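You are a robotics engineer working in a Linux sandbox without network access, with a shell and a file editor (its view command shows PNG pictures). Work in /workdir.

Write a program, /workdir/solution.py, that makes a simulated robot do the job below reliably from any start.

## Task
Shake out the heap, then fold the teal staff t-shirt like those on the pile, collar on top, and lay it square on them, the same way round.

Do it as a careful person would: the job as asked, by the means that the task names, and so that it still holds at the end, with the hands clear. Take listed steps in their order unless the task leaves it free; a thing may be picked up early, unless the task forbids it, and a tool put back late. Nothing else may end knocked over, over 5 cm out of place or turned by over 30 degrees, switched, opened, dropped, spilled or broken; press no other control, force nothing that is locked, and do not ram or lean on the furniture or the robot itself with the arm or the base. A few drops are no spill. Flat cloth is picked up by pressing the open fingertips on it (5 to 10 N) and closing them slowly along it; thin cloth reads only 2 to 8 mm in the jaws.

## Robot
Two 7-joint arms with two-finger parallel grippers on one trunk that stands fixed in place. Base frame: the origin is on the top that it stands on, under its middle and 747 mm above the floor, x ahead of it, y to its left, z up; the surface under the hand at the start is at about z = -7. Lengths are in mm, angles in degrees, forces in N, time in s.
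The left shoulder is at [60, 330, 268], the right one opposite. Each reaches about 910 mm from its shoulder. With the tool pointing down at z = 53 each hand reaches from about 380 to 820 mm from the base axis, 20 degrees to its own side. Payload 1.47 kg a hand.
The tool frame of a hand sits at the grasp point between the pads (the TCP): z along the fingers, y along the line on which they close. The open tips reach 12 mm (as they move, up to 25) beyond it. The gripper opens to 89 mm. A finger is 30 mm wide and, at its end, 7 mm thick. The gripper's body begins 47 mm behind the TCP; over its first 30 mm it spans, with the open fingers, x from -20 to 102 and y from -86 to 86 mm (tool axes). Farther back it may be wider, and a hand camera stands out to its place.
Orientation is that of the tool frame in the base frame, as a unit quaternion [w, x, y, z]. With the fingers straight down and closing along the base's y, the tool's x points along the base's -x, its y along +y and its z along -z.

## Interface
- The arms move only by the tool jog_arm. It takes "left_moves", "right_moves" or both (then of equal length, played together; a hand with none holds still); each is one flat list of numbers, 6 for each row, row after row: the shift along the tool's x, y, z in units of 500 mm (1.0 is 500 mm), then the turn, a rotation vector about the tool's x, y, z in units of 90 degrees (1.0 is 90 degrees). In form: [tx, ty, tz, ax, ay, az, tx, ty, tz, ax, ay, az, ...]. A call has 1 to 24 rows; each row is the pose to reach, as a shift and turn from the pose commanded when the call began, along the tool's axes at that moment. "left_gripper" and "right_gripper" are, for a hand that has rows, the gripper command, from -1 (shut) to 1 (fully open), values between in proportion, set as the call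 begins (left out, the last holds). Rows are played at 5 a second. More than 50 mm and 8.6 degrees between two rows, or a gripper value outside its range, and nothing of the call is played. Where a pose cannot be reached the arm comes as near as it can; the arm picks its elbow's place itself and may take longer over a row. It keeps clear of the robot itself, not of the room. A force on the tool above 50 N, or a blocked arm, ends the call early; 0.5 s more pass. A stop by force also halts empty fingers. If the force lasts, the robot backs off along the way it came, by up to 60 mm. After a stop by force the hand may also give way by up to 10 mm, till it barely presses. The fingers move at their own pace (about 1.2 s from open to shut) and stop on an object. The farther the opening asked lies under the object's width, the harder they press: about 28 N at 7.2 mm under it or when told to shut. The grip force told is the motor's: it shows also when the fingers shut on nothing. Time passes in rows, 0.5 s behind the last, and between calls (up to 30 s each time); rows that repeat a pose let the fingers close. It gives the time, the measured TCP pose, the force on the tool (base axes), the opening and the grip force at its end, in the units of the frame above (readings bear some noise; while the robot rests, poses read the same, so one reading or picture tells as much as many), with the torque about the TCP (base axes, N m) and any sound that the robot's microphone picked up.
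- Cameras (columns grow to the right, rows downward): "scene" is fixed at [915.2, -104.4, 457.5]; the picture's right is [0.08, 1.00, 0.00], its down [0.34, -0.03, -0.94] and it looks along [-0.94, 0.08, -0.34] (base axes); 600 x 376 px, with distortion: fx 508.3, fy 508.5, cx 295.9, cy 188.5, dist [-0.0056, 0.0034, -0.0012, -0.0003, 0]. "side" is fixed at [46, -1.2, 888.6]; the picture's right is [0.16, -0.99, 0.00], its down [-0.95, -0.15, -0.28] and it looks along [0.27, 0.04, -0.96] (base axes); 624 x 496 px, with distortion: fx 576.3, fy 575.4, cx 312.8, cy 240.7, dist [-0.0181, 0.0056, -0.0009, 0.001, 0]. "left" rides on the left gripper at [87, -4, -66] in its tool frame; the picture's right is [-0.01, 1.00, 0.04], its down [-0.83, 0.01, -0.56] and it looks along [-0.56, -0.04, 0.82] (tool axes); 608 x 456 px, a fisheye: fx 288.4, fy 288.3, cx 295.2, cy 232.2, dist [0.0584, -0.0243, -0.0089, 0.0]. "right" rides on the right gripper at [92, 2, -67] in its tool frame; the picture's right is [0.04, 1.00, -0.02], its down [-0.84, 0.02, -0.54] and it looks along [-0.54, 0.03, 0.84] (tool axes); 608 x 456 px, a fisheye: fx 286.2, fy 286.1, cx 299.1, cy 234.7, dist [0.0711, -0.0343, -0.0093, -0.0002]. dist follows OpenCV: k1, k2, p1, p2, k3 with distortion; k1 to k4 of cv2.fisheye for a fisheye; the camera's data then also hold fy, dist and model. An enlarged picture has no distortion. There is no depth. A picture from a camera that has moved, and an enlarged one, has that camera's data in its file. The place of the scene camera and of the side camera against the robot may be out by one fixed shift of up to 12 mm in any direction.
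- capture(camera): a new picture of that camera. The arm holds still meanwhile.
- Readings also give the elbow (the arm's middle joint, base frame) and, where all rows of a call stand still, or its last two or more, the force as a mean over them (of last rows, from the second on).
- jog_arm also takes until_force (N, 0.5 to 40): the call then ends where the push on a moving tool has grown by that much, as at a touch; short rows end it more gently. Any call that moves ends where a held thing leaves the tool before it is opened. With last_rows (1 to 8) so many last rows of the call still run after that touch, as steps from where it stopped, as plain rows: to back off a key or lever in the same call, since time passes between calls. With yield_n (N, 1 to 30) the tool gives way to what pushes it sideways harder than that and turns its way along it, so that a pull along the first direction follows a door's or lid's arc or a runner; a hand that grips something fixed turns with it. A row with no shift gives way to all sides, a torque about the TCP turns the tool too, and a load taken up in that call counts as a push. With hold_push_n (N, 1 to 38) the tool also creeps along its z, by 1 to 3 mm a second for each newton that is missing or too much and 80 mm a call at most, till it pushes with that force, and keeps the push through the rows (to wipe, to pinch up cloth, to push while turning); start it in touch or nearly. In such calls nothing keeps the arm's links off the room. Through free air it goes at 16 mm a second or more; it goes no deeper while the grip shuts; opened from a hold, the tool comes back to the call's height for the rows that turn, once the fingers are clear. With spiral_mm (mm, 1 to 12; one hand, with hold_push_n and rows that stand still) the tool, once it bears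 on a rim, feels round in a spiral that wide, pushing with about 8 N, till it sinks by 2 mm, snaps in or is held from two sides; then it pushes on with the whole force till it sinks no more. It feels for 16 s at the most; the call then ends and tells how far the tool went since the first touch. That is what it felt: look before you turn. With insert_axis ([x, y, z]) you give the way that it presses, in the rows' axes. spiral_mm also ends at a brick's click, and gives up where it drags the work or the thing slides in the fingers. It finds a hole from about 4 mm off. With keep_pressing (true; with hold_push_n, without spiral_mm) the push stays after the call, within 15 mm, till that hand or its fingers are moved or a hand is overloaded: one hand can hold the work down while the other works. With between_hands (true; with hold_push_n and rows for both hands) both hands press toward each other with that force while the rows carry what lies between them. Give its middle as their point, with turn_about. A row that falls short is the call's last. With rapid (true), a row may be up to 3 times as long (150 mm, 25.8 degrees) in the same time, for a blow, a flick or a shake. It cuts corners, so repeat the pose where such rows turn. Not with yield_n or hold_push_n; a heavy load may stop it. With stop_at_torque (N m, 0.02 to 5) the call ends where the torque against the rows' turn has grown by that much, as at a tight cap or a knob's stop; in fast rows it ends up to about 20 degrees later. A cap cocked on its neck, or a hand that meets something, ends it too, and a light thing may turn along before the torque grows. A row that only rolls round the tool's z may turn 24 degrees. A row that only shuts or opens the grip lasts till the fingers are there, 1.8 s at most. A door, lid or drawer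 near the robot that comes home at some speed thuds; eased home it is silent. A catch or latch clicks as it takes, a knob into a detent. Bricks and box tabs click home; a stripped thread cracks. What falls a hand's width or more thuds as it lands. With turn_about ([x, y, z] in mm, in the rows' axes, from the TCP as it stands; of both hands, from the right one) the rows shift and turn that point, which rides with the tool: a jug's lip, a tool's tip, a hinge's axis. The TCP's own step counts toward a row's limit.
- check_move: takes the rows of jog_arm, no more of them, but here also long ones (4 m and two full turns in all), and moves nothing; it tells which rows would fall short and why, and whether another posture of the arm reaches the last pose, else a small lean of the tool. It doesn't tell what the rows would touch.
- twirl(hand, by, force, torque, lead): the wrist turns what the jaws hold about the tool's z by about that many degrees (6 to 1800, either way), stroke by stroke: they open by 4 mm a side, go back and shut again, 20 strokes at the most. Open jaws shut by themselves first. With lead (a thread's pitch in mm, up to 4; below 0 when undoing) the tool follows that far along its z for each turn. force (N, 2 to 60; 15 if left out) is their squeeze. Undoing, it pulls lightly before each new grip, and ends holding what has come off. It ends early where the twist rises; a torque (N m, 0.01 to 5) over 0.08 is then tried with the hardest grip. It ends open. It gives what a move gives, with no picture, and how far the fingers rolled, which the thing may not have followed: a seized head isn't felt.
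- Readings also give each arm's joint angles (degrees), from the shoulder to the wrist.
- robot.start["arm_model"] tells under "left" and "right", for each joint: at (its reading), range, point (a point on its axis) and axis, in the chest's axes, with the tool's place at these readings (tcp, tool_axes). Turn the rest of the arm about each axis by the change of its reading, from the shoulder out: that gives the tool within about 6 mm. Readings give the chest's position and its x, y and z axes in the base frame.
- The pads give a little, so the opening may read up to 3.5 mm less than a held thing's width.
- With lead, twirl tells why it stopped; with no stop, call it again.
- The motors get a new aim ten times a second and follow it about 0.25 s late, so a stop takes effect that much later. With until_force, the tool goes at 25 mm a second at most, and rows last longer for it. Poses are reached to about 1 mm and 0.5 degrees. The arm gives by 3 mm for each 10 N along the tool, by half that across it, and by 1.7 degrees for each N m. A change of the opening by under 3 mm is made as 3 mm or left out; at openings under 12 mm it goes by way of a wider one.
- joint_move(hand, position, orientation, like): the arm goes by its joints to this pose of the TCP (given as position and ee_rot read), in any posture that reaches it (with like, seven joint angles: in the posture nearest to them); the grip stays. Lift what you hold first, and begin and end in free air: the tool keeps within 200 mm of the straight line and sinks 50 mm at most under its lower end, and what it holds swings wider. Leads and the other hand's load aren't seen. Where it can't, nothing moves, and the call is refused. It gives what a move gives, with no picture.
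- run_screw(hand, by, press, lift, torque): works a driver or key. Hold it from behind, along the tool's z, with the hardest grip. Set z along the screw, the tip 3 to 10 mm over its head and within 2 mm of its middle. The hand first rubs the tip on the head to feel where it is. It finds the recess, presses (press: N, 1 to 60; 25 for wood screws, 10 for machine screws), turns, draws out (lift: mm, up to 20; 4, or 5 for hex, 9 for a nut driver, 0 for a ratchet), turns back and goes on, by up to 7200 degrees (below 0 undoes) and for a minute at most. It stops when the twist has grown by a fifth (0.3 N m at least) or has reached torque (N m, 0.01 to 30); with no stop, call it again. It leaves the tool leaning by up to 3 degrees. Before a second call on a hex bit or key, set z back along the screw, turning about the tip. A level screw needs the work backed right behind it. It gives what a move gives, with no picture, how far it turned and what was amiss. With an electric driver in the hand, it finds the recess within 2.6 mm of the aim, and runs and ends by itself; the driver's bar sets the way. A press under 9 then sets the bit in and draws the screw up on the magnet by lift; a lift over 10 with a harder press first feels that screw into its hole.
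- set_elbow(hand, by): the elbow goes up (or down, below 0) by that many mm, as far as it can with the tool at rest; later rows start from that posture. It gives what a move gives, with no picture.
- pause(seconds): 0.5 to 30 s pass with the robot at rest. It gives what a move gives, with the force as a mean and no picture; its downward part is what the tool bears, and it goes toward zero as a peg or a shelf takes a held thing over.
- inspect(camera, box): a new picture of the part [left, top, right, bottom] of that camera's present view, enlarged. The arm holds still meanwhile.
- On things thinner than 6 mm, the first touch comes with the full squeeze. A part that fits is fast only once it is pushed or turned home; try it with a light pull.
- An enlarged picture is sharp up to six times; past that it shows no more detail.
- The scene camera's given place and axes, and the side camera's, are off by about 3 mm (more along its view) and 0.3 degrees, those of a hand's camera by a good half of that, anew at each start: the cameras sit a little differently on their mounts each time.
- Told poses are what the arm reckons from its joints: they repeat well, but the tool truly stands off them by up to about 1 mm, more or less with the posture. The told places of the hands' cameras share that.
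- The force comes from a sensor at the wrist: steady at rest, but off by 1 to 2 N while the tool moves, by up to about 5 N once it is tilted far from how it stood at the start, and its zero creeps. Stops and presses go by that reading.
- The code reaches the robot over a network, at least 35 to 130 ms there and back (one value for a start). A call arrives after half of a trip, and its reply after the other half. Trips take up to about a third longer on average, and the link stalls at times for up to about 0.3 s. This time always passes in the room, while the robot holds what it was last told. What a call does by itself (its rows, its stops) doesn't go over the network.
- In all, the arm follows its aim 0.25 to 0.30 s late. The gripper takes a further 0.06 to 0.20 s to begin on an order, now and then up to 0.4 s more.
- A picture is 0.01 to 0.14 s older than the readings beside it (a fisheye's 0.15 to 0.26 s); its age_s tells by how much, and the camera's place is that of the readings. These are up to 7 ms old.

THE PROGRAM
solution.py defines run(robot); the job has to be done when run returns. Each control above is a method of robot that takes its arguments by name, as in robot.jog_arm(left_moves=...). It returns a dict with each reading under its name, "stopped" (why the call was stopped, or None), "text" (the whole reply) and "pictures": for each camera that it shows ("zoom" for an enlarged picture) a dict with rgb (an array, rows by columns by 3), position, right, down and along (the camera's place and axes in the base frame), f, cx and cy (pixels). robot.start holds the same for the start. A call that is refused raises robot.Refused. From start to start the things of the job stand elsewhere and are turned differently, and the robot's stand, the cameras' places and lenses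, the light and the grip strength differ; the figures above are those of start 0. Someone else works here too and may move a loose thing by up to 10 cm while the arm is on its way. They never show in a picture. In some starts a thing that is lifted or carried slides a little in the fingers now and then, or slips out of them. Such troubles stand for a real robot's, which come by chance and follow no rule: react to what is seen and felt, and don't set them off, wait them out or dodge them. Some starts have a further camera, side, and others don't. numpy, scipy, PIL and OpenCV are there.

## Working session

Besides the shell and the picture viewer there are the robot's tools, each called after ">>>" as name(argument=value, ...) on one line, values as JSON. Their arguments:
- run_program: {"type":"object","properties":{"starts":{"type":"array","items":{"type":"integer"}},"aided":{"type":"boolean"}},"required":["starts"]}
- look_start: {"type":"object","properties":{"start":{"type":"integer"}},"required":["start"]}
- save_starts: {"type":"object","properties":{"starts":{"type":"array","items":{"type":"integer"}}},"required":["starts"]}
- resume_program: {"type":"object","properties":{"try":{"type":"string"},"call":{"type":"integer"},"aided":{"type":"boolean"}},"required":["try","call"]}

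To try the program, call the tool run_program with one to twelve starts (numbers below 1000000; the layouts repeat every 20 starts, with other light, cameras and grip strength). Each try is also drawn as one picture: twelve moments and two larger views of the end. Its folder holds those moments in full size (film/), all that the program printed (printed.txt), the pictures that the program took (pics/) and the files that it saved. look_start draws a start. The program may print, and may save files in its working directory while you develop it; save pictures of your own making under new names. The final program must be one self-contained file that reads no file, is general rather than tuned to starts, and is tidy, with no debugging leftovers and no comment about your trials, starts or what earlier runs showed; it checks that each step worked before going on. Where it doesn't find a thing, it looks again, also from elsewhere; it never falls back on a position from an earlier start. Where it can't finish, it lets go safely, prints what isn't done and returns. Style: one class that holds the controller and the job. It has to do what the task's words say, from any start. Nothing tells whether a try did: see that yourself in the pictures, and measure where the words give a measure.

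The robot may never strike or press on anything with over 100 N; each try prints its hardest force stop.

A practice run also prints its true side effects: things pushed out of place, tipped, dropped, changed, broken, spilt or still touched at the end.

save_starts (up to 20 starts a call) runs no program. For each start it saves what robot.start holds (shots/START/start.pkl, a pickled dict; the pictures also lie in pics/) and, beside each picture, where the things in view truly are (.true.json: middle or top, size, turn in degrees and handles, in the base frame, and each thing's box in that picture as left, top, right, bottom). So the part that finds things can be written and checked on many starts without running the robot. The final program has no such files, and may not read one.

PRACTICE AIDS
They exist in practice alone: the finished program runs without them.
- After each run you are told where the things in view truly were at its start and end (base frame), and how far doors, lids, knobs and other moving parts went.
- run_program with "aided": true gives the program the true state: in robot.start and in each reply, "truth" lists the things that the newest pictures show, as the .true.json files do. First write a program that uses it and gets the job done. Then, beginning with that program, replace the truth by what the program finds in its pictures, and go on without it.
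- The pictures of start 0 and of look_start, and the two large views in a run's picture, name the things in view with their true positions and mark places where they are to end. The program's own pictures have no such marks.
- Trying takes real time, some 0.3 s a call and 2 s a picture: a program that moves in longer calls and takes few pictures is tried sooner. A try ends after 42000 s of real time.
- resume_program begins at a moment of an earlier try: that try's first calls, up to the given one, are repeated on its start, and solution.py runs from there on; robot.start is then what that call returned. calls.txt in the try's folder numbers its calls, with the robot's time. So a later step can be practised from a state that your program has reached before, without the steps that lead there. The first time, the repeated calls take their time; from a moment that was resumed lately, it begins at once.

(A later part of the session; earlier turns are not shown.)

```bash
cd /workdir && cat dev/job2.py
```

```text
    # ----------------------------------------------------------------- folding

    def halve(self, neck):
        """Lay the upper half out, carry the hem over to just short of the collar, and let it go."""
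        span, (x, _, z) = self.span(), self.pose["left"][0]
        cloth = z + DRAW * (neck[0] - x) - 63
        short = np.clip(2 * self.pile["length"] - cloth, 40, 140)
        way = [(300, cloth - 255), (250, cloth - 315), (short + 80, 190), (short, 55)]
        self.carry(*[self.pair(neck - [back, 0], z, span) for back, z in way], step=44)
        self.let_go({hand: self.lookout(hand) for hand in HANDS}, part=True)

    def take_crease(self, neck):
        """Pinch both ends of the halved shirt's crease; tell the shirt's length and width."""
        mask = self.search("left", lambda picture: self.find_shirt(picture, 14))
        crease, angle = self.straight_edge(mask, neck - [200, 0], 180, np.arange(-170.0, 171, 10))
        axes = self.axes(angle - 180)
        starts = crease + np.arange(20.0, 45, 5)[:, None] * axes[0]
        left, right = (np.median((self.rim(mask, starts, angle - 90 * out) - crease) @ axes[1]) for out in (1, -1))
        length = (neck - crease) @ axes[0]
        if abs(length + 18 - self.pile["length"]) > SLACK or left - right < 1.4 * self.pile["width"]:
            raise Trouble("the shirt didn't halve to the pile's length")
        for inset in (20, 30, 40):
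            spots = {"left": (crease + np.array([inset, left - 32]) @ axes, angle + 90),
                     "right": (crease + np.array([inset, right + 32]) @ axes, angle - 90)}
            if self.feasible(self.approach(spots)):
                break
        if not self.pinch(spots):
            raise Trouble("the crease wasn't caught")
        self.facing = {hand: -out for hand, out in OUTWARD.items()}
        return length, left - right

    def turn_over(self, length):
        """Lift the halved shirt and lay it front up beside the pile, collar nearest; tell where its crease is."""
        span, axes = self.span() - 4, self.axes(SLANT)
        held = self.between_hands()
        x, shoulder = min(self.front - 45, 555), self.shoulder("right")
        end = np.array([x, min(shoulder[1] + np.sqrt(700 ** 2 - (x - shoulder[0]) ** 2), self.inner + 290)])
        end += np.array([10, -self.pile["width"] / 2]) @ axes
        start = end - axes[0] * (length + 15)
        last = {hand: (place + [0, 0, self.pile["height"] * (hand == "right")],
                       self.aim(SLANT + 90 * self.facing[hand], 20, SLANT + 180))
                for hand, (place, _) in self.pair(end, 50, span, SLANT).items()}
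        self.carry(self.pair(held + [50, 0], 150, span), self.pair(held + [170, 0], length + 110, span),
                   self.pair(start, length + 100, span, SLANT), step=44)
        self.untwist()
        self.carry(self.pair(start, length + 50, span, SLANT), self.pair(end - axes[0] * 80, 140, span, SLANT),
                   last, step=36)
        self.let_go({"left": self.easy("left", [430, end[1] + 140, 490], 0), "right": self.lookout("right")}, part=True)
        return end + axes[0] * 20

    def take_side(self, crease, width):
        """Pinch the halved shirt along its left fold; tell where, along it, and how much cloth is right of it."""
        picture = self.capture("left")
        mask = self.find_shirt(picture, 14)
        crease, angle = self.straight_edge(mask, crease - self.direction(SLANT) * 120, SLANT, np.arange(60.0, 181, 10))
        axes = self.axes(angle)
        starts = crease + axes[1] * 120 - np.arange(20.0, 45, 5)[:, None] * axes[0]
        crease = crease + axes[1] * (np.median((self.rim(mask, starts, angle + 90) - crease) @ axes[1]) - width / 2)
        starts = crease - axes[0] * 200 + np.linspace(-40, 40, 9)[:, None] * axes[1]
        length = np.median((crease - self.rim(self.find_shirt(picture), starts, angle + 180)) @ axes[0])
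        neck = self.front_collar("left", picture, np.r_[crease - axes[0] * length, 6], angle + 180)
        askew = (neck - crease) @ axes[1]
        if abs(length + 8 - self.pile["length"]) > SLACK or abs(askew) > 55:
            raise Trouble("the halved shirt didn't stay square")
        line = self.pile["width"] / 2 - 3
        grips = {"left": 72 - length / 2, "right": length / 2 - 32}
        if not self.pinch({hand: (neck + np.array([length / 2 + along, line]) @ axes, angle)
                           for hand, along in grips.items()}, 60):
            raise Trouble("the side fold wasn't caught")
        grips["right"] -= 3
        return grips, HALF_BODY + line + askew / 2

    def draping(self, grips, across, height, lean=0):
        """Poses that put the fingertips above the pile: so far along, across and above its top."""
        pile = self.pile
        poses = {}
        for hand, along in grips.items():
            tip = np.r_[pile["middle"] + np.array([along, across]) @ self.axes(pile["angle"]), pile["height"] + height]
            if hand == "left":
                offset = tip - self.shoulder(hand)
                far = np.linalg.norm(offset + [0, 0, 110])
                full = 75 + np.degrees(np.arctan2(offset[2], np.hypot(*offset[:2])))
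                turn = self.aim(pile["angle"], np.interp(far, [450, 700, 880], [min(full - 25, 45), min(full - 18, 45), full]),
                                np.interp(far, [700, 880], [pile["angle"] - 90, self.bearing(offset)]))
            elif lean:
                turn = self.aim(pile["angle"], lean, pile["angle"] - 90)
            else:
                turn = self.easy(hand, tip + [0, 0, TIP], pile["angle"])[1]
            poses[hand] = tip - TIP * turn[:, 2], turn
        return poses

    def drape(self, grips, cloth):
        """Lay the shirt on the pile to the right and back, so that both of its sides fold under."""
        hang, half = cloth - TIP, self.pile["width"] / 2
        flap = cloth - 2 * half - 21
        peel = {hand: self.shifted(hand, np.r_[30 * self.direction(SLANT - 90), 130]) for hand in HANDS}
        self.carry(peel, self.draping(grips, 230, 380), self.draping(grips, flap - half + 150, hang + 150), step=44)
        self.draped = True
        self.untwist()
        self.track_pile()
        for farthest in np.arange(-half - 5, 0, 8):
            way = [self.draping(grips, max(across, farthest), height, lean) for across, height, lean in (
                (flap - half, hang, 0), (-half - 5, hang - flap + 15, 0), (30 - half, hang - flap - 7, 0),
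                (half - 90, 100, 25), (half - 18, 22, 45))]
            if self.feasible({hand: [stop[hand] for stop in way] for hand in HANDS}, 26):
                break
        self.carry(*way, step=26)
        self.play({hand: [self.pose[hand]] * 2 for hand in HANDS}, dict.fromkeys(HANDS, 28))
        back = {hand: (place - axes[:, 2] * 70, axes) for hand, (place, axes) in self.pose.items()}
        self.move({"left": [back["left"], (back["left"][0] + [0, 100, 160], None)],
                   "right": [back["right"], self.lookout("right")]})
        self.swing_to("left", self.lookout("left"))
        self.grip(dict.fromkeys(HANDS, OPEN))

    def check_fold(self):
        """See that the shirt lies within the pile's edges, with its collar on top and in the middle."""
        pile, picture = self.pile, self.capture("right")
        axes, top = self.axes(pile["angle"]), pile["height"] + 12
        mask = cv2.morphologyEx(self.teal(self.plan_view(picture, top)), cv2.MORPH_OPEN, self.disc(14))
        for patch in self.blobs(mask):
            if self.beyond_pile(self.outline(patch)).max() > 24:
                raise Trouble("the shirt sticks out beyond the pile")
        starts = pile["middle"] + np.linspace(-40, 40, 9)[:, None] * axes[1]
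        neck = np.median(self.rim(mask, starts, pile["angle"] + 180), axis=0)
        neck = self.front_collar("right", picture, np.r_[neck, top], pile["angle"] + 180)
        if abs((neck - pile["middle"]) @ axes[1]) > 28:
            raise Trouble("the collar isn't in the middle")

    # ----------------------------------------------------------------- the job

    def regroup(self):
        """Bring both hands to their lookouts from wherever they are; one may keep hold of the shirt."""
        keeper = self.keeper()
        self.grip({hand: 60 for hand in HANDS if hand != keeper})
        waiting = list(HANDS)
        for hand in HANDS * 2:
            way = {hand: [self.shifted(hand, [0, 0, 80 * (self.pose[hand][0][2] < 300)]), self.lookout(hand)]}
            if hand in waiting and self.feasible(way):
                self.move(way, step=80)
                waiting.remove(hand)
        for hand in waiting:
            place, turn = self.pose[hand]
            self.play({hand: [(place + [0, 0, rise], turn) for rise in (35, 70, 105)]})
            self.swing_to(hand, self.lookout(hand))
        self.untwist()
        self.grip({hand: OPEN for hand in HANDS if hand != keeper})

    def put_down(self):
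        """Leave the shirt on the free bench, with the hands clear of it."""
        self.regroup()
        for hand in filter(self.holds, HANDS):
            spot = [420, self.inner + 200]
            self.move({hand: [self.easy(hand, spot + [z]) for z in (300, 90)]})
            self.let_go({hand: self.lookout(hand)})

    def attempt(self):
        if self.pile is None:
            self.survey()
        else:
            self.regroup()
            if not self.draped and not self.holds("right"):
                self.track_pile()
        neck = self.spread(self.pick_up())
        self.halve(neck)
        length, width = self.take_crease(neck)
        self.drape(*self.take_side(self.turn_over(length), width))
        self.check_fold()

    def run(self):
        for _ in range(ATTEMPTS):
            try:
                self.attempt()
                print("The shirt lies folded on the pile.")
                return
            except (Trouble, self.robot.Refused) as trouble:
                print(f"Setback: {trouble}.")
            if self.reading["time"] > PATIENCE:
                break
        try:
            self.put_down()
        except (Trouble, self.robot.Refused):
            self.robot.jog_arm(left_moves=[0.0] * 6, right_moves=[0.0] * 6, left_gripper=1.0, right_gripper=1.0)
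        print("Not done: the shirt doesn't lie neatly folded on the pile.")


def run(robot):
    ShirtFolder(robot).run()
```

```bash
cd /workdir && cat dev/hooks.py dev/full.py dev/starts.py
```

```text
import time, pickle, traceback
LOG = open('log.txt', 'w', buffering=1)
def log(*a): LOG.write(' '.join(map(str, a)) + '\n')
np.set_printoptions(precision=0, suppress=True, linewidth=200)
class Counted:
    def __init__(s, r): s.r = r; s.n = 0; s.start = r.start; s.Refused = r.Refused; s.truth = r.start.get('truth')
    def __getattr__(s, k):
        f = getattr(s.r, k)
        def g(**kw):
            s.n += 1; rep = f(**kw)
            if rep.get('truth'): s.truth = rep['truth']
            if rep.get('stopped') and 'asked' not in rep['stopped']: log('  STOP', rep['stopped'])
            return rep
        return g
class Dev(ShirtFolder):
    def __init__(s, robot):
        s.t0 = time.time(); s.np = 0; super().__init__(Counted(robot))
    def say(s, m=''):
        l = s.reading
        log(f'[#{s.robot.n} {time.time()-s.t0:.0f}s t={l["time"]:.0f}]', m, *[f"{h[0].upper()}{s.measured(h)[0].round().astype(int).tolist()} F{s.force(h).round(1).tolist()} o{l[h+'_opening']}".replace(', ', ',') for h in HANDS])
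    def capture(s, c):
        p = super().capture(c); s.keep(p, c); return p
    def state(s): return {k: v for k, v in s.__dict__.items() if k not in ('robot', 'reading', 't0', 'np')}
    def keep(s, p, c):
        q = dict(p); q['rgb'] = cv2.imencode('.jpg', p['rgb'], [cv2.IMWRITE_JPEG_QUALITY, 97, cv2.IMWRITE_JPEG_SAMPLING_FACTOR, cv2.IMWRITE_JPEG_SAMPLING_FACTOR_444])[1]
        pickle.dump(dict(pic=q, state=s.state(), K=s.kp(False)), open(f'p{s.robot.n:03d}_{c}.pkl', 'wb'))
    def kp(s, show=True):
        t = s.robot.truth
        for T in (t['things'] if isinstance(t, dict) else t or []):
            if 'staff' in T['name']:
                K = s.to_bench(T['own_corners'] + [T['neck']])
                if show: log('   HHSSN', str(K.round().astype(int).tolist()).replace(', ', ','), T['lies_open'], round(T['top_z'] - s.level[2]))
                return K
    def enlarge(s, c, pic, place, r):
        p = super().enlarge(c, pic, place, r); s.keep(p, 'zoom'); return p
    def shots(s, m):
        s.capture('scene'); s.capture('right'); s.capture('left'); s.kp(); s.say(m); log('   q', s.joints('left'), s.joints('right'))
    def shut(s, hands):
        r = super().shut(hands); s.say('pinched'); log('   ff', *[s.reading[h + '_finger_force'] for h in HANDS]); return r
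    def survey(s):
        super().survey(); log(s.front, s.side, round(s.inner), s.level, {k: np.round(v, 1).tolist() for k, v in s.pile.items() if k != 'corner'})
    def set_pile(s, p, pic):
        if s.pile is not None: s.say(f'PILEMOVED {p["middle"] - s.pile["middle"]} {p["angle"] - s.pile["angle"]:.1f}')
        super().set_pile(p, pic)
    def hanging_length(s, h):
        r = super().hanging_length(h); s.say(f'hang {r and round(r)}'); return r
    def shake_out(s, most):
        if s.reading['time'] > LIMIT: raise TimeoutError
        r = super().shake_out(most); s.say(f'stretched {r:.0f}'); return r
    def find_hem(s, m):
        r = super().find_hem(m); s.kp(); s.say(f'LAID {r is not None}'); return r
    def draw_in(s, spare, steps):
        r = super().draw_in(spare, steps); s.say(f'DRAWN {spare} z{s.pose["left"][0][2]:.0f} {s.far_end(r[1]) - [s.front, s.between_hands()[1]]}'); return r
    def find_neck(s, m):
        r = super().find_neck(m); K = s.kp(); s.say(f'COLLAR {r}' + (f' true {K[4,:2]} {K[0,1] > K[1,1]}' if K is not None else '')); return r
    def halve(s, neck):
        s.say(f'CLOTH {s.pose["left"][0][2] + DRAW * (neck[0] - s.pose["left"][0][0]) - 63:.0f}'); super().halve(neck)
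    def neckline(s, *a):
        r = super().neckline(*a); log('   seam', round(r[0], 2), a[1]); return r
    def swap_hands(s): s.say('SWAP x'); super().swap_hands(); s.kp()
    def take_crease(s, neck):
        try: r = None; r = super().take_crease(neck); return r
        finally: s.kp(); s.say(f'HALVED {r and np.round(r)}')
    def take_side(s, *a):
        try: r = None; r = super().take_side(*a); return r
        finally: s.kp(); s.say(f'TURNED {r and (round(r[0]["right"]), round(r[1]))}')
    def feasible(s, *a):
        r = super().feasible(*a)
        if not r: log('   infeasible', a[1:])
        return r
    def check_fold(s):
        s.say('DRAPED x'); s.enlarge('right', s.capture('right'), np.r_[s.pile['middle'], 60], 260); s.kp(); super().check_fold(); s.say('DONE')
    def attempt(s):
        if s.reading['time'] > LIMIT: raise TimeoutError
        try: super().attempt()
        except (Trouble, s.robot.Refused) as e:
            log('   ', [(f.name, f.lineno) for f in traceback.extract_tb(e.__traceback__)]); s.say(f'TROUBLE {e}'); raise
LIMIT = 1e9
def run(robot):
    s = Job(robot)
    try: s.job()
    except Exception as e: log([(f.name, f.lineno) for f in traceback.extract_tb(e.__traceback__)]); s.say(repr(e))
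class Job(Dev):
    def job(s): s.run()
LIMIT = 300
SLACK = 45
STARTS = [[452.7, 95.9, 273.3], [389.0, 391.3, 284.5], [335.8, 386.3, 366.5], [329.0, 421.1, 378.0], [359.5, 370.6, 344.4], [385.7, 451.2, 332.6], [340.4, 382.7, 374.0], [393.2, 367.8, 298.8], [353.7, 371.0, 359.6], [387.7, 56.4, 326.3], [325.4, 329.4, 369.8], [408.9, 502.9, 378.3], [358.2, 381.0, 330.2], [391.1, 519.7, 371.8], [370.7, 387.9, 349.6], [286.3, 437.0, 282.7], [399.1, 501.3, 304.2], [423.7, 386.4, 321.5], [384.9, 512.3, 289.9], [367.2, 137.8, 363.9]]
```

```bash
cd /workdir && cat dev/mock.py dev/mk.py dev/mk2.py dev/mk3.py dev/m.sh dev/off.py dev/drawn.py dev/fin.py dev/lays.py dev/sm.py
```

```text
"""kinematic dry run with a flat synthetic picture: python dev/mock.py [starts]"""
import sys,os,pickle,json,glob,runpy,numpy as np,cv2
sys.path.insert(0,'/workdir/dev')
import kin
from scipy.spatial.transform import Rotation as Rot
TAB={0:(2.4,610,384),1:(-4,612,560),2:(3,600,600),3:(-5,608,465),4:(-2,602,570),5:(0,600,595),6:(-3,590,565),7:(-2.4,606,586),8:(4,562,605),9:(1.6,602,392),10:(-3,600,535),11:(-2,600,600),12:(3,595,590),13:(-2,580,625),14:(-4,615,560),15:(2,595,595),16:(0,595,590),17:(-3,595,585),18:(0,590,575),19:(0,610,455)}
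class Refused(Exception): pass
class Mock:
    Refused=Refused; mock=True
    def __init__(s,n):
        s.n=n; s.start=pickle.load(open(f'/workdir/shots/{n}/start.pkl','rb')); s.t=0
        s.q={h:np.array(s.start[h+'_joint angles']) for h in('left','right')}; s.o={'left':89,'right':89}
        s.c={h:kin.fk(h,s.q[h])[:2] for h in s.q}; s.c={h:(p,Rot.from_matrix(R).as_matrix()) for h,(p,R) in s.c.items()}
        th=[t for f in glob.glob(f'/workdir/shots/{n}/pics/*.true.json') for t in json.load(open(f))['things']]
        s.sh=[t for t in th if 'staff' in t['name']][0]; s.pile=max([t for t in th if 'folded' in t['name']],key=lambda t:t['top_z']); s.z=s.pile['top_z']-47
        s.start['truth']=[s.sh]; s.gap=(999,0); s.j3=0; s.k=0
    def rep(s,st=None):
        r=dict(time=s.t,stopped=st,text='',truth=[s.sh])
        for h in s.q:
            p,R=s.c[h]; x,y,z,w=Rot.from_matrix(R).as_quat()
            r.update({h+'_position':list(p),h+'_ee_rot':[w,x,y,z],h+'_joint angles':list(s.q[h]),h+'_wrist_force':[0,0,0],h+'_opening':s.o[h],h+'_finger_force':28*(s.o[h]<4)})
        return r
    def balls(s,h):
        p,R,P,_=kin.fk(h,s.q[h])
        c=np.vstack([np.linspace(P[0]-[0,0,230],P[0],4),np.linspace(P[0],P[2],4),np.linspace(P[3],P[4],5),p+np.array([[0,0,-247],[0,0,-180],[0,0,-110],[95,0,-80],[0,55,-65],[0,-55,-65],[0,0,0]])@R.T])
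        return c,np.array([60]*4+[75]*4+[65]*5+[50,45,60,35,30,30,20])
    def check(s):
        (a,ra),(b,rb)=s.balls('left'),s.balls('right')
        D=np.linalg.norm(a[:,None]-b,axis=2)-ra[:,None]-rb; g=D.min(); ij=tuple(map(int,np.unravel_index(D.argmin(),D.shape)))
        for c,r in((a,ra),(b,rb)):
            g=min(g,(np.linalg.norm(c[-8:,None]-c[:6],axis=2)-r[-8:,None]-r[:6]).min(),(np.hypot(c[:,0],c[:,1])-r-20).min())
        s.gap=min(s.gap,(round(g),s.k,ij if g==D.min() else ())); s.j3=max(s.j3,*[abs(q[2]) for q in s.q.values()])
    def jog_arm(s,**k):
        s.k+=1; st=None; rows={h:np.reshape(k[h+'_moves'],(-1,6)) for h in s.q if h+'_moves' in k}; c0=dict(s.c); m=3 if k.get('rapid') else 1
        n={len(v) for v in rows.values()}; assert len(n)==1 and max(n)<=24
        for h in rows:
            if h+'_gripper' in k: assert abs(k[h+'_gripper'])<=1; s.o[h]=max(3,round((k[h+'_gripper']+1)*44.5))
        for i in range(max(n)):
            for h,v in rows.items():
                p=c0[h][0]+c0[h][1]@v[i,:3]*500; R=c0[h][1]@Rot.from_rotvec(v[i,3:]*np.pi/2).as_matrix()
                assert np.linalg.norm(p-s.c[h][0])<=50*m and Rot.from_matrix(R@s.c[h][1].T).magnitude()<=np.radians(8.6*m),'row too long'
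                if 'until_force' in k and p[2]<s.z+24: p[2]=s.z+24; st='asked'
                s.c[h]=(p,R); s.q[h],e=kin.ik(h,p,R,s.q[h],30)
            s.check(); s.t+=.2
            if st: break
        s.t+=.6
        if os.environ.get('Q'): print(s.k,s.gap,*[(s.c[h][0].round().astype(int).tolist(),s.q[h].round().astype(int).tolist()) for h in s.q])
        return s.rep(st)
    def joint_move(s,hand,position,orientation,like):
        s.k+=1; w,x,y,z=orientation; s.c[hand]=(np.array(position),Rot.from_quat([x,y,z,w]).as_matrix()); s.q[hand],e=kin.ik(hand,*s.c[hand],like); assert e<2,('joint_move',position); s.t+=2.5; return s.rep()
    def pause(s,seconds): s.k+=1; s.t+=seconds+.5; return s.rep()
    def inspect(s,camera,box): r=s.capture(camera); r['pictures']['zoom']=r['pictures'][camera]; return r
    def capture(s,camera):
        s.k+=1; p=dict(s.start['pictures'][camera])
        if camera in s.c:
            t,R=s.c[camera]; p.update(position=t+R@[88,0,-66],right=R@[0,1,0],down=R@[-.83,0,-.558],along=R@[-.558,0,.83],dist=np.zeros(4))
            v,u=np.indices((456,608)); u=(u-p['cx'])/p['f']; v=(v-p['cy'])/p['fy']; a=np.hypot(u,v)+1e-9
            d=(u*np.sin(a)/a)[...,None]*p['right']+(v*np.sin(a)/a)[...,None]*p['down']+np.cos(a)[...,None]*p['along']
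            def hit(z): return (p['position']+d*((z-p['position'][2])/np.minimum(d[...,2:],-1e-3)))[...,:2]
            im=np.zeros((456,608,3),np.uint8)+np.uint8([90,80,70]); P=hit(s.z); an,f,l=TAB[s.n]; c,si=np.cos(np.radians(an)),np.sin(np.radians(an))
            im[(P@[c,si]<f)&(P@[-si,c]<l)]=170; im[np.linalg.norm(P-s.sh['centre'][:2],axis=2)<110]=(10,100,90)
            cs=cv2.minAreaRect(np.float32(s.pile['corners'])[:,:2].copy()); an=np.radians((cs[2]+45)%90-45); P=hit(s.z+45)-s.pile['centre'][:2]
            im[(abs(P@[np.cos(an),np.sin(an)])<175)&(abs(P@[-np.sin(an),np.cos(an)])<140)]=(10,100,90); p['rgb']=im
        r=s.rep(); r['pictures']={camera:p}; return r
if __name__=='__main__':
    os.makedirs('/tmp/mock',exist_ok=True); os.chdir('/tmp/mock')
    for n in map(int,sys.argv[1:] or range(20)):
        m=Mock(n); runpy.run_path('/workdir/solution.py')['run'](m); print(n,'t',round(m.t),'gap',m.gap,'j3',round(m.j3),open('log.txt').read().count('infeasible'),'|',open('log.txt').read().strip().split('\n')[-1].split(' L[')[0][:330])
import os
NECK = float(os.environ.get('NECK', 30))
class Job(Dev):
    fake = None; nl = 0
    def take_tip(s, hand, merit, near=None, height=8., above=130.):
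        if near is None: return super().take_tip(hand, merit, near, height, above)
        p, h = (np.array([480., 200]), 0) if s.nl else (np.array(near) + [0, OUTWARD[hand] * 60], 90 * OUTWARD[hand])
        s.pinch({hand: (p, s.heading_for(hand, p, h))})
    def hanging_length(s, h): return 750.
    def shake_out(s, most):
        super().shake_out(min(most, [682, 530, 620, 445, 445][s.nl] + 8)); s.nl += 1
        return [682, 530, 620, 445, 445][s.nl - 1]
    def find_hem(s, mask):
        return np.array([[s.front - 70, s.lane(620) + o * 232] for o in (1, -1)]) if s.nl == 3 else None
    def find_shirt(s, picture, height=5., near=None):
        if s.fake is not None:
            m = np.zeros(MAP_SHAPE, np.uint8); cv2.fillConvexPoly(m, ((s.corners(s.fake) - MAP_ORIGIN) / CELL)[:, ::-1].astype(np.int32), 1); return m
        return super().find_shirt(picture, height, near)
    def draw_in(s, spare, steps):
        s.fake = dict(middle=np.array([s.front - 90, s.between_hands()[1]]), angle=0, length=200, width=200); r = super().draw_in(spare, steps)
        s.fake = dict(middle=np.array([400, s.between_hands()[1]]), angle=0, length=200, width=200); return r
    def find_neck(s, m): return np.array([s.front - NECK, s.between_hands()[1]])
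    def front_is_up(s, p, n): s.enlarge('right', p, np.r_[n, 4], 145); return s.nl == 4 and not os.environ.get('NOSWAP')
    def swap_hands(s):
        line = np.clip(s.inner + 70, -90, 70)
        s.fake = dict(middle=np.array([(s.front - 55 + 205) / 2, line + 140]), angle=0, length=s.front - 55 - 205 + 40, width=290); super().swap_hands()
    def take_crease(s, neck):
        s.fake = dict(middle=neck - [170, 0], angle=0, length=340, width=464); return super().take_crease(neck)
    def take_side(s, crease, width):
        s.fake = dict(middle=crease - 170 * s.direction(SLANT), angle=SLANT, length=340, width=464); return super().take_side(crease, width)
    def front_collar(s, camera, picture, neck, angle): s.enlarge(camera, picture, neck, 150); return neck[:2]
    def check_fold(s): s.say('DONE')
    def job(s): s.attempt()
import os
class Job(Dev):
    def job(s):
        s.survey(); out=[]
        for span in (682,600,530,440,330,265):
          for fac in (1,-1) if span==440 else (1,):
            y=s.lane(span); s.jaws=dict.fromkeys(HANDS,0); s.facing=dict(OUTWARD); s.facing['left']*=fac
            try:
                for h,p in s.pair([450,y],300,max(span,300)).items(): s.swing_to(h,p)
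                s.grip(s.jaws); s.carry(s.pair([450,y],300,span)); s.shake_out(span+20); s.lay_out(span)
                p=s.capture('right'); v=(s.plan_view(p,4).sum(2)>0); ys=np.arange(-400,401,20)
                seen=ys[s.at(v,np.c_[np.full(len(ys),s.front-45),y+ys])>.5]; out.append(f'{span}:{seen.min() if len(seen) else None}..{seen.max() if len(seen) else None}({s.to_bench(p["position"])[0]-s.pose["right"][0][0]:.0f})')
                for k in range(4): s.carry({h: s.shifted(h,[0,0,63]) for h in HANDS})
                s.carry(s.pair([NEAREST, s.between_hands()[1]], 110, max(s.span() - 20, 260)))
            except Trouble as e: out.append(f'{span}:{e}')
        log(*out)
import os
class Job(Dev):
    def holds(s, h): return s.jaws[h] == 0
    def margins(s, hand, angles, other):
        m = super().margins(hand, angles, other); s.last = (hand, angles.round(), int(m.argmin()), round(m.min()))
        return m
    def feasible(s, *a):
        try: s.rehearse(s.route(*a), give=True)
        except Trouble as e:
            s.bad += 1
            if os.environ.get('V'): print(e, s.last)
            return False
        return True
    def play(s, paths, *a, **k):
        if 'left' in paths and s.jaws['left'] == 0:
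            q = s.joints('left')
            for p in paths['left']:
                n = s.follow('left', q, p)[0]; s.j6 = min(s.j6, n[5]); s.dq = max(s.dq, abs(n - q).max()); q = n
                if os.environ.get('V'): print(p[0].round(), (p[1][:, 2] * 100).round(), (p[1][:, 0] * 100).round(), q.round())
        return super().play(paths, *a, **k)
    def job(s):
        s.survey(); out = []
        for length, cloth in ((346, 352), (325, 362)):
            grips = {'left': 72 - length / 2, 'right': length / 2 - 35}; s.bad = 0; s.j6 = 99; s.dq = 0
            for h, p in (('left', [325, s.inner + 344, 30]), ('right', [554, min(s.inner + 272, 170), 30])): s.swing_to(h, (np.array(p, float), s.aim(-18)))
            s.grip(dict.fromkeys(HANDS, 0))
            try: s.drape(grips, cloth); out.append((s.bad, round(s.j6), round(s.dq)))
            except (Trouble, s.robot.Refused) as e: out.append(e); s.jaws = dict.fromkeys(HANDS, 50); s.regroup()
            if os.environ.get('V'): break
        log(out)
cd /workdir; export OMP_NUM_THREADS=1 OPENBLAS_NUM_THREADS=1; sed 's#/tmp/mock#/tmp/mock2#g' dev/mock.py > /tmp/mock2.py
python dev/mock.py $(seq 0 9) > /tmp/m1 & python /tmp/mock2.py $(seq 10 19) > /tmp/m2; wait; cat /tmp/m1 /tmp/m2
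"""offline use of the class: S=get(); S,p,K=pk(path)"""
import sys,os,pickle,runpy,glob,numpy as np,cv2,json
sys.path.insert(0,'/workdir/dev')
os.makedirs('/tmp/mock',exist_ok=True); _d=os.getcwd(); os.chdir('/tmp/mock'); G={}; exec(compile(open('/workdir/solution.py').read(),'/workdir/solution.py','exec'),G); os.chdir(_d)
np.set_printoptions(precision=1,suppress=True,linewidth=200)
class R: 
    Refused=Exception
    start=pickle.load(open('/workdir/shots/0/start.pkl','rb'))
def get(): return G['ShirtFolder'](R)
def load(path):
    p={k:np.array(v) if isinstance(v,list) else v for k,v in json.load(open(path[:-4]+'.json')).items()}; p['rgb']=cv2.imread(path)[...,::-1].copy(); return p
def pk(path):
    d=pickle.load(open(path,'rb')); S=get(); S.__dict__.update(d['state']); p=d['pic']; p['rgb']=cv2.imdecode(p['rgb'],1); return S,p,d['K']
def cell(P): return tuple(int(round(v)) for v in ((np.array(P)[:2]-G['MAP_ORIGIN'])/G['CELL'])[::-1])
def bright(im,g=.7): return (255*(im/255.)**g).astype(np.uint8)
def crop(S,im,K=None,title='',y0=None,w=880):
    y1=S.side+40 if y0 is None else y0+w; c1=min(800,cell([0,y1])[0]); o=im[50:345,c1-w//2:c1][::-1,::-1].copy()
    if K is not None:
        for k,n in zip(K,'HhSsN'):
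            c=cell(k); cv2.circle(o,(c1-1-c[0],344-c[1]),1,(255,0,0),-1); cv2.putText(o,n,(c1-c[0]+2,344-c[1]),0,.35,(255,255,0))
    cv2.putText(o,title,(2,11),0,.4,(255,255,255)); return o
def sheet(ims,cols,k=1):
    ims=list(ims)
    while len(ims)%cols: ims.append(ims[0]*0)
    o=np.vstack([np.hstack(ims[i:i+cols]) for i in range(0,len(ims),cols)])[...,::-1]
    cv2.imwrite('/workdir/v/a.jpg',cv2.resize(o,None,fx=k,fy=k,interpolation=cv2.INTER_AREA if k<1 else cv2.INTER_CUBIC))
from off import *
import re
def drawn(run,starts=None,word='DRAWN'):
    for d in sorted(glob.glob(f'/workdir/runs/{run}_start*')):
        n=d.split('start')[1]
        if starts and n not in starts: continue
        P={int(os.path.basename(f)[1:4]):f for f in glob.glob(d+'/p*.pkl') if 'zoom' not in f and 'scene' not in f}
        for l in open(d+'/log.txt'):
            m=re.match(r'\[#(\d+) .*?\] (\w+) (\S+)',l)
            if m and m[2]==word:
                k=max(i for i in P if i<=int(m[1])); yield (f'{n} #{k}',)+pk(P[k])
if __name__=='__main__':
    ims=[]
    for name,S,p,K in drawn(sys.argv[1],sys.argv[3:]):
        v=S.plan_view(p,4); m=S.teal(v); im=bright(v); cv2.drawContours(im,cv2.findContours(m,cv2.RETR_LIST,cv2.CHAIN_APPROX_NONE)[0],-1,(255,0,0),1)
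        ims.append(crop(S,im,K,name))
    sheet(ims,6,float(sys.argv[2]))
"""finished packages over the pile's outline: python dev/fin.py cols pkl..."""
from off import *
ims=[]
for f in sys.argv[2:]:
    S,p,K=pk(f); P=S.pile; ax=S.axes(P['angle'])
    u,v=np.meshgrid(np.arange(215,-215,-1.),np.arange(190,-190,-1.),indexing='ij'); X=P['middle']+np.dstack([u,v])@ax
    im=S.sample(p,np.dstack([X,u*0+float(os.environ.get('H',58))])); m=S.teal(im); im=bright(im)
    _,p0,_=pk(sorted(glob.glob(os.environ.get('D',os.path.dirname(f))+'/p*_right.pkl'))[0]); m0=S.teal(S.sample(p0,np.dstack([X,u*0+38])))
    cv2.drawContours(im,cv2.findContours(m0,0,1)[0],-1,(255,0,0),1)
    def ext(m): r=np.nonzero(m[:,110:270].mean(1)>.5)[0]; return [215-r[0],215-r[-1]]+[190-np.nonzero(m[k])[0][j] for j in(0,-1) for k in(95,215,335)]
    n=(K[4,:2]-P['middle'])@ax.T if K is not None else np.zeros(2); cv2.circle(im,(int(190-n[1]),int(215-n[0])),2,(255,255,0),-1)
    print(f[-28:],'L,W',round(P['length']),round(P['width']),'far,near,left(f,m,n),right(f,m,n): pile',np.array(ext(m0)),'diff',np.array(ext(m))-ext(m0),'N',n.round())
    cv2.putText(im,f[-28:-4],(2,12),0,.45,(255,0,0)); ims.append(im)
sheet(ims,int(sys.argv[1]),float(os.environ.get('K',1)))
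"""plan views of all lays/collar views: python dev/lays.py run scale starts"""
from off import *
import re
rows=[]
for n in sys.argv[3:]:
    d=f'/workdir/runs/{sys.argv[1]}_start{n}'; ims=[]; sp=0
    P={int(os.path.basename(f)[1:4]):f for f in glob.glob(d+'/p*.pkl') if 'zoom' not in f and 'scene' not in f}
    for l in open(d+'/log.txt'):
        m=re.match(r'\[#(\d+) .*?\] (\w+) (\S+)',l)
        if not m: continue
        if m[2]=='stretched': sp=m[3]
        if m[2] in os.environ.get('W','LAID').split(','):
            k=max(i for i in P if i<=int(m[1])) if m[2]!='SWAP' else min(i for i in P if i>int(m[1])); S,p,K=pk(P[k])
            ims.append(crop(S,bright(S.plan_view(p,5)),K,f'{n} #{k} {m[2]} {sp}'))
    rows.append(ims)
c=int(os.environ.get('C',0))
if c: sheet(sum(rows,[]),c,float(sys.argv[2]))
else:
    c=max(map(len,rows)); z=sum(rows,[])[0]*0; sheet(sum([r+[z]*(c-len(r)) for r in rows],[]),c,float(sys.argv[2]))
"""short logs: python dev/sm.py run [starts]"""
import sys,glob,re
for f in sorted(glob.glob(f'/workdir/runs/{sys.argv[1]}_start*/log.txt'),key=lambda f:int(f.split('start')[1].split('/')[0])):
    n=f.split('start')[1].split('/')[0]
    if sys.argv[2:] and n not in sys.argv[2:]: continue
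    L=open(f).read().strip().split('\n'); o=[]
    for l in L[:-1]:
        m=re.match(r'\[#(\d+) \d+s t=(\d+)\] (.*?) L\[.*?o([\d.]+) R.*o([\d.]+)$',l)
        if m and not m[3].startswith(('over','high','shaken','trailed','pressed')):
            w=re.sub(r'array|\s+(?=[-\d])(?<=[\[,] )','',m[3])[:60]; o.append(f'p({m[4]},{m[5]})'.replace('88.8','-') if w=='pinched' else f'#{m[1]} {w}')
    print(n,'|',' '.join(o),'|',L[-1][:190])
```

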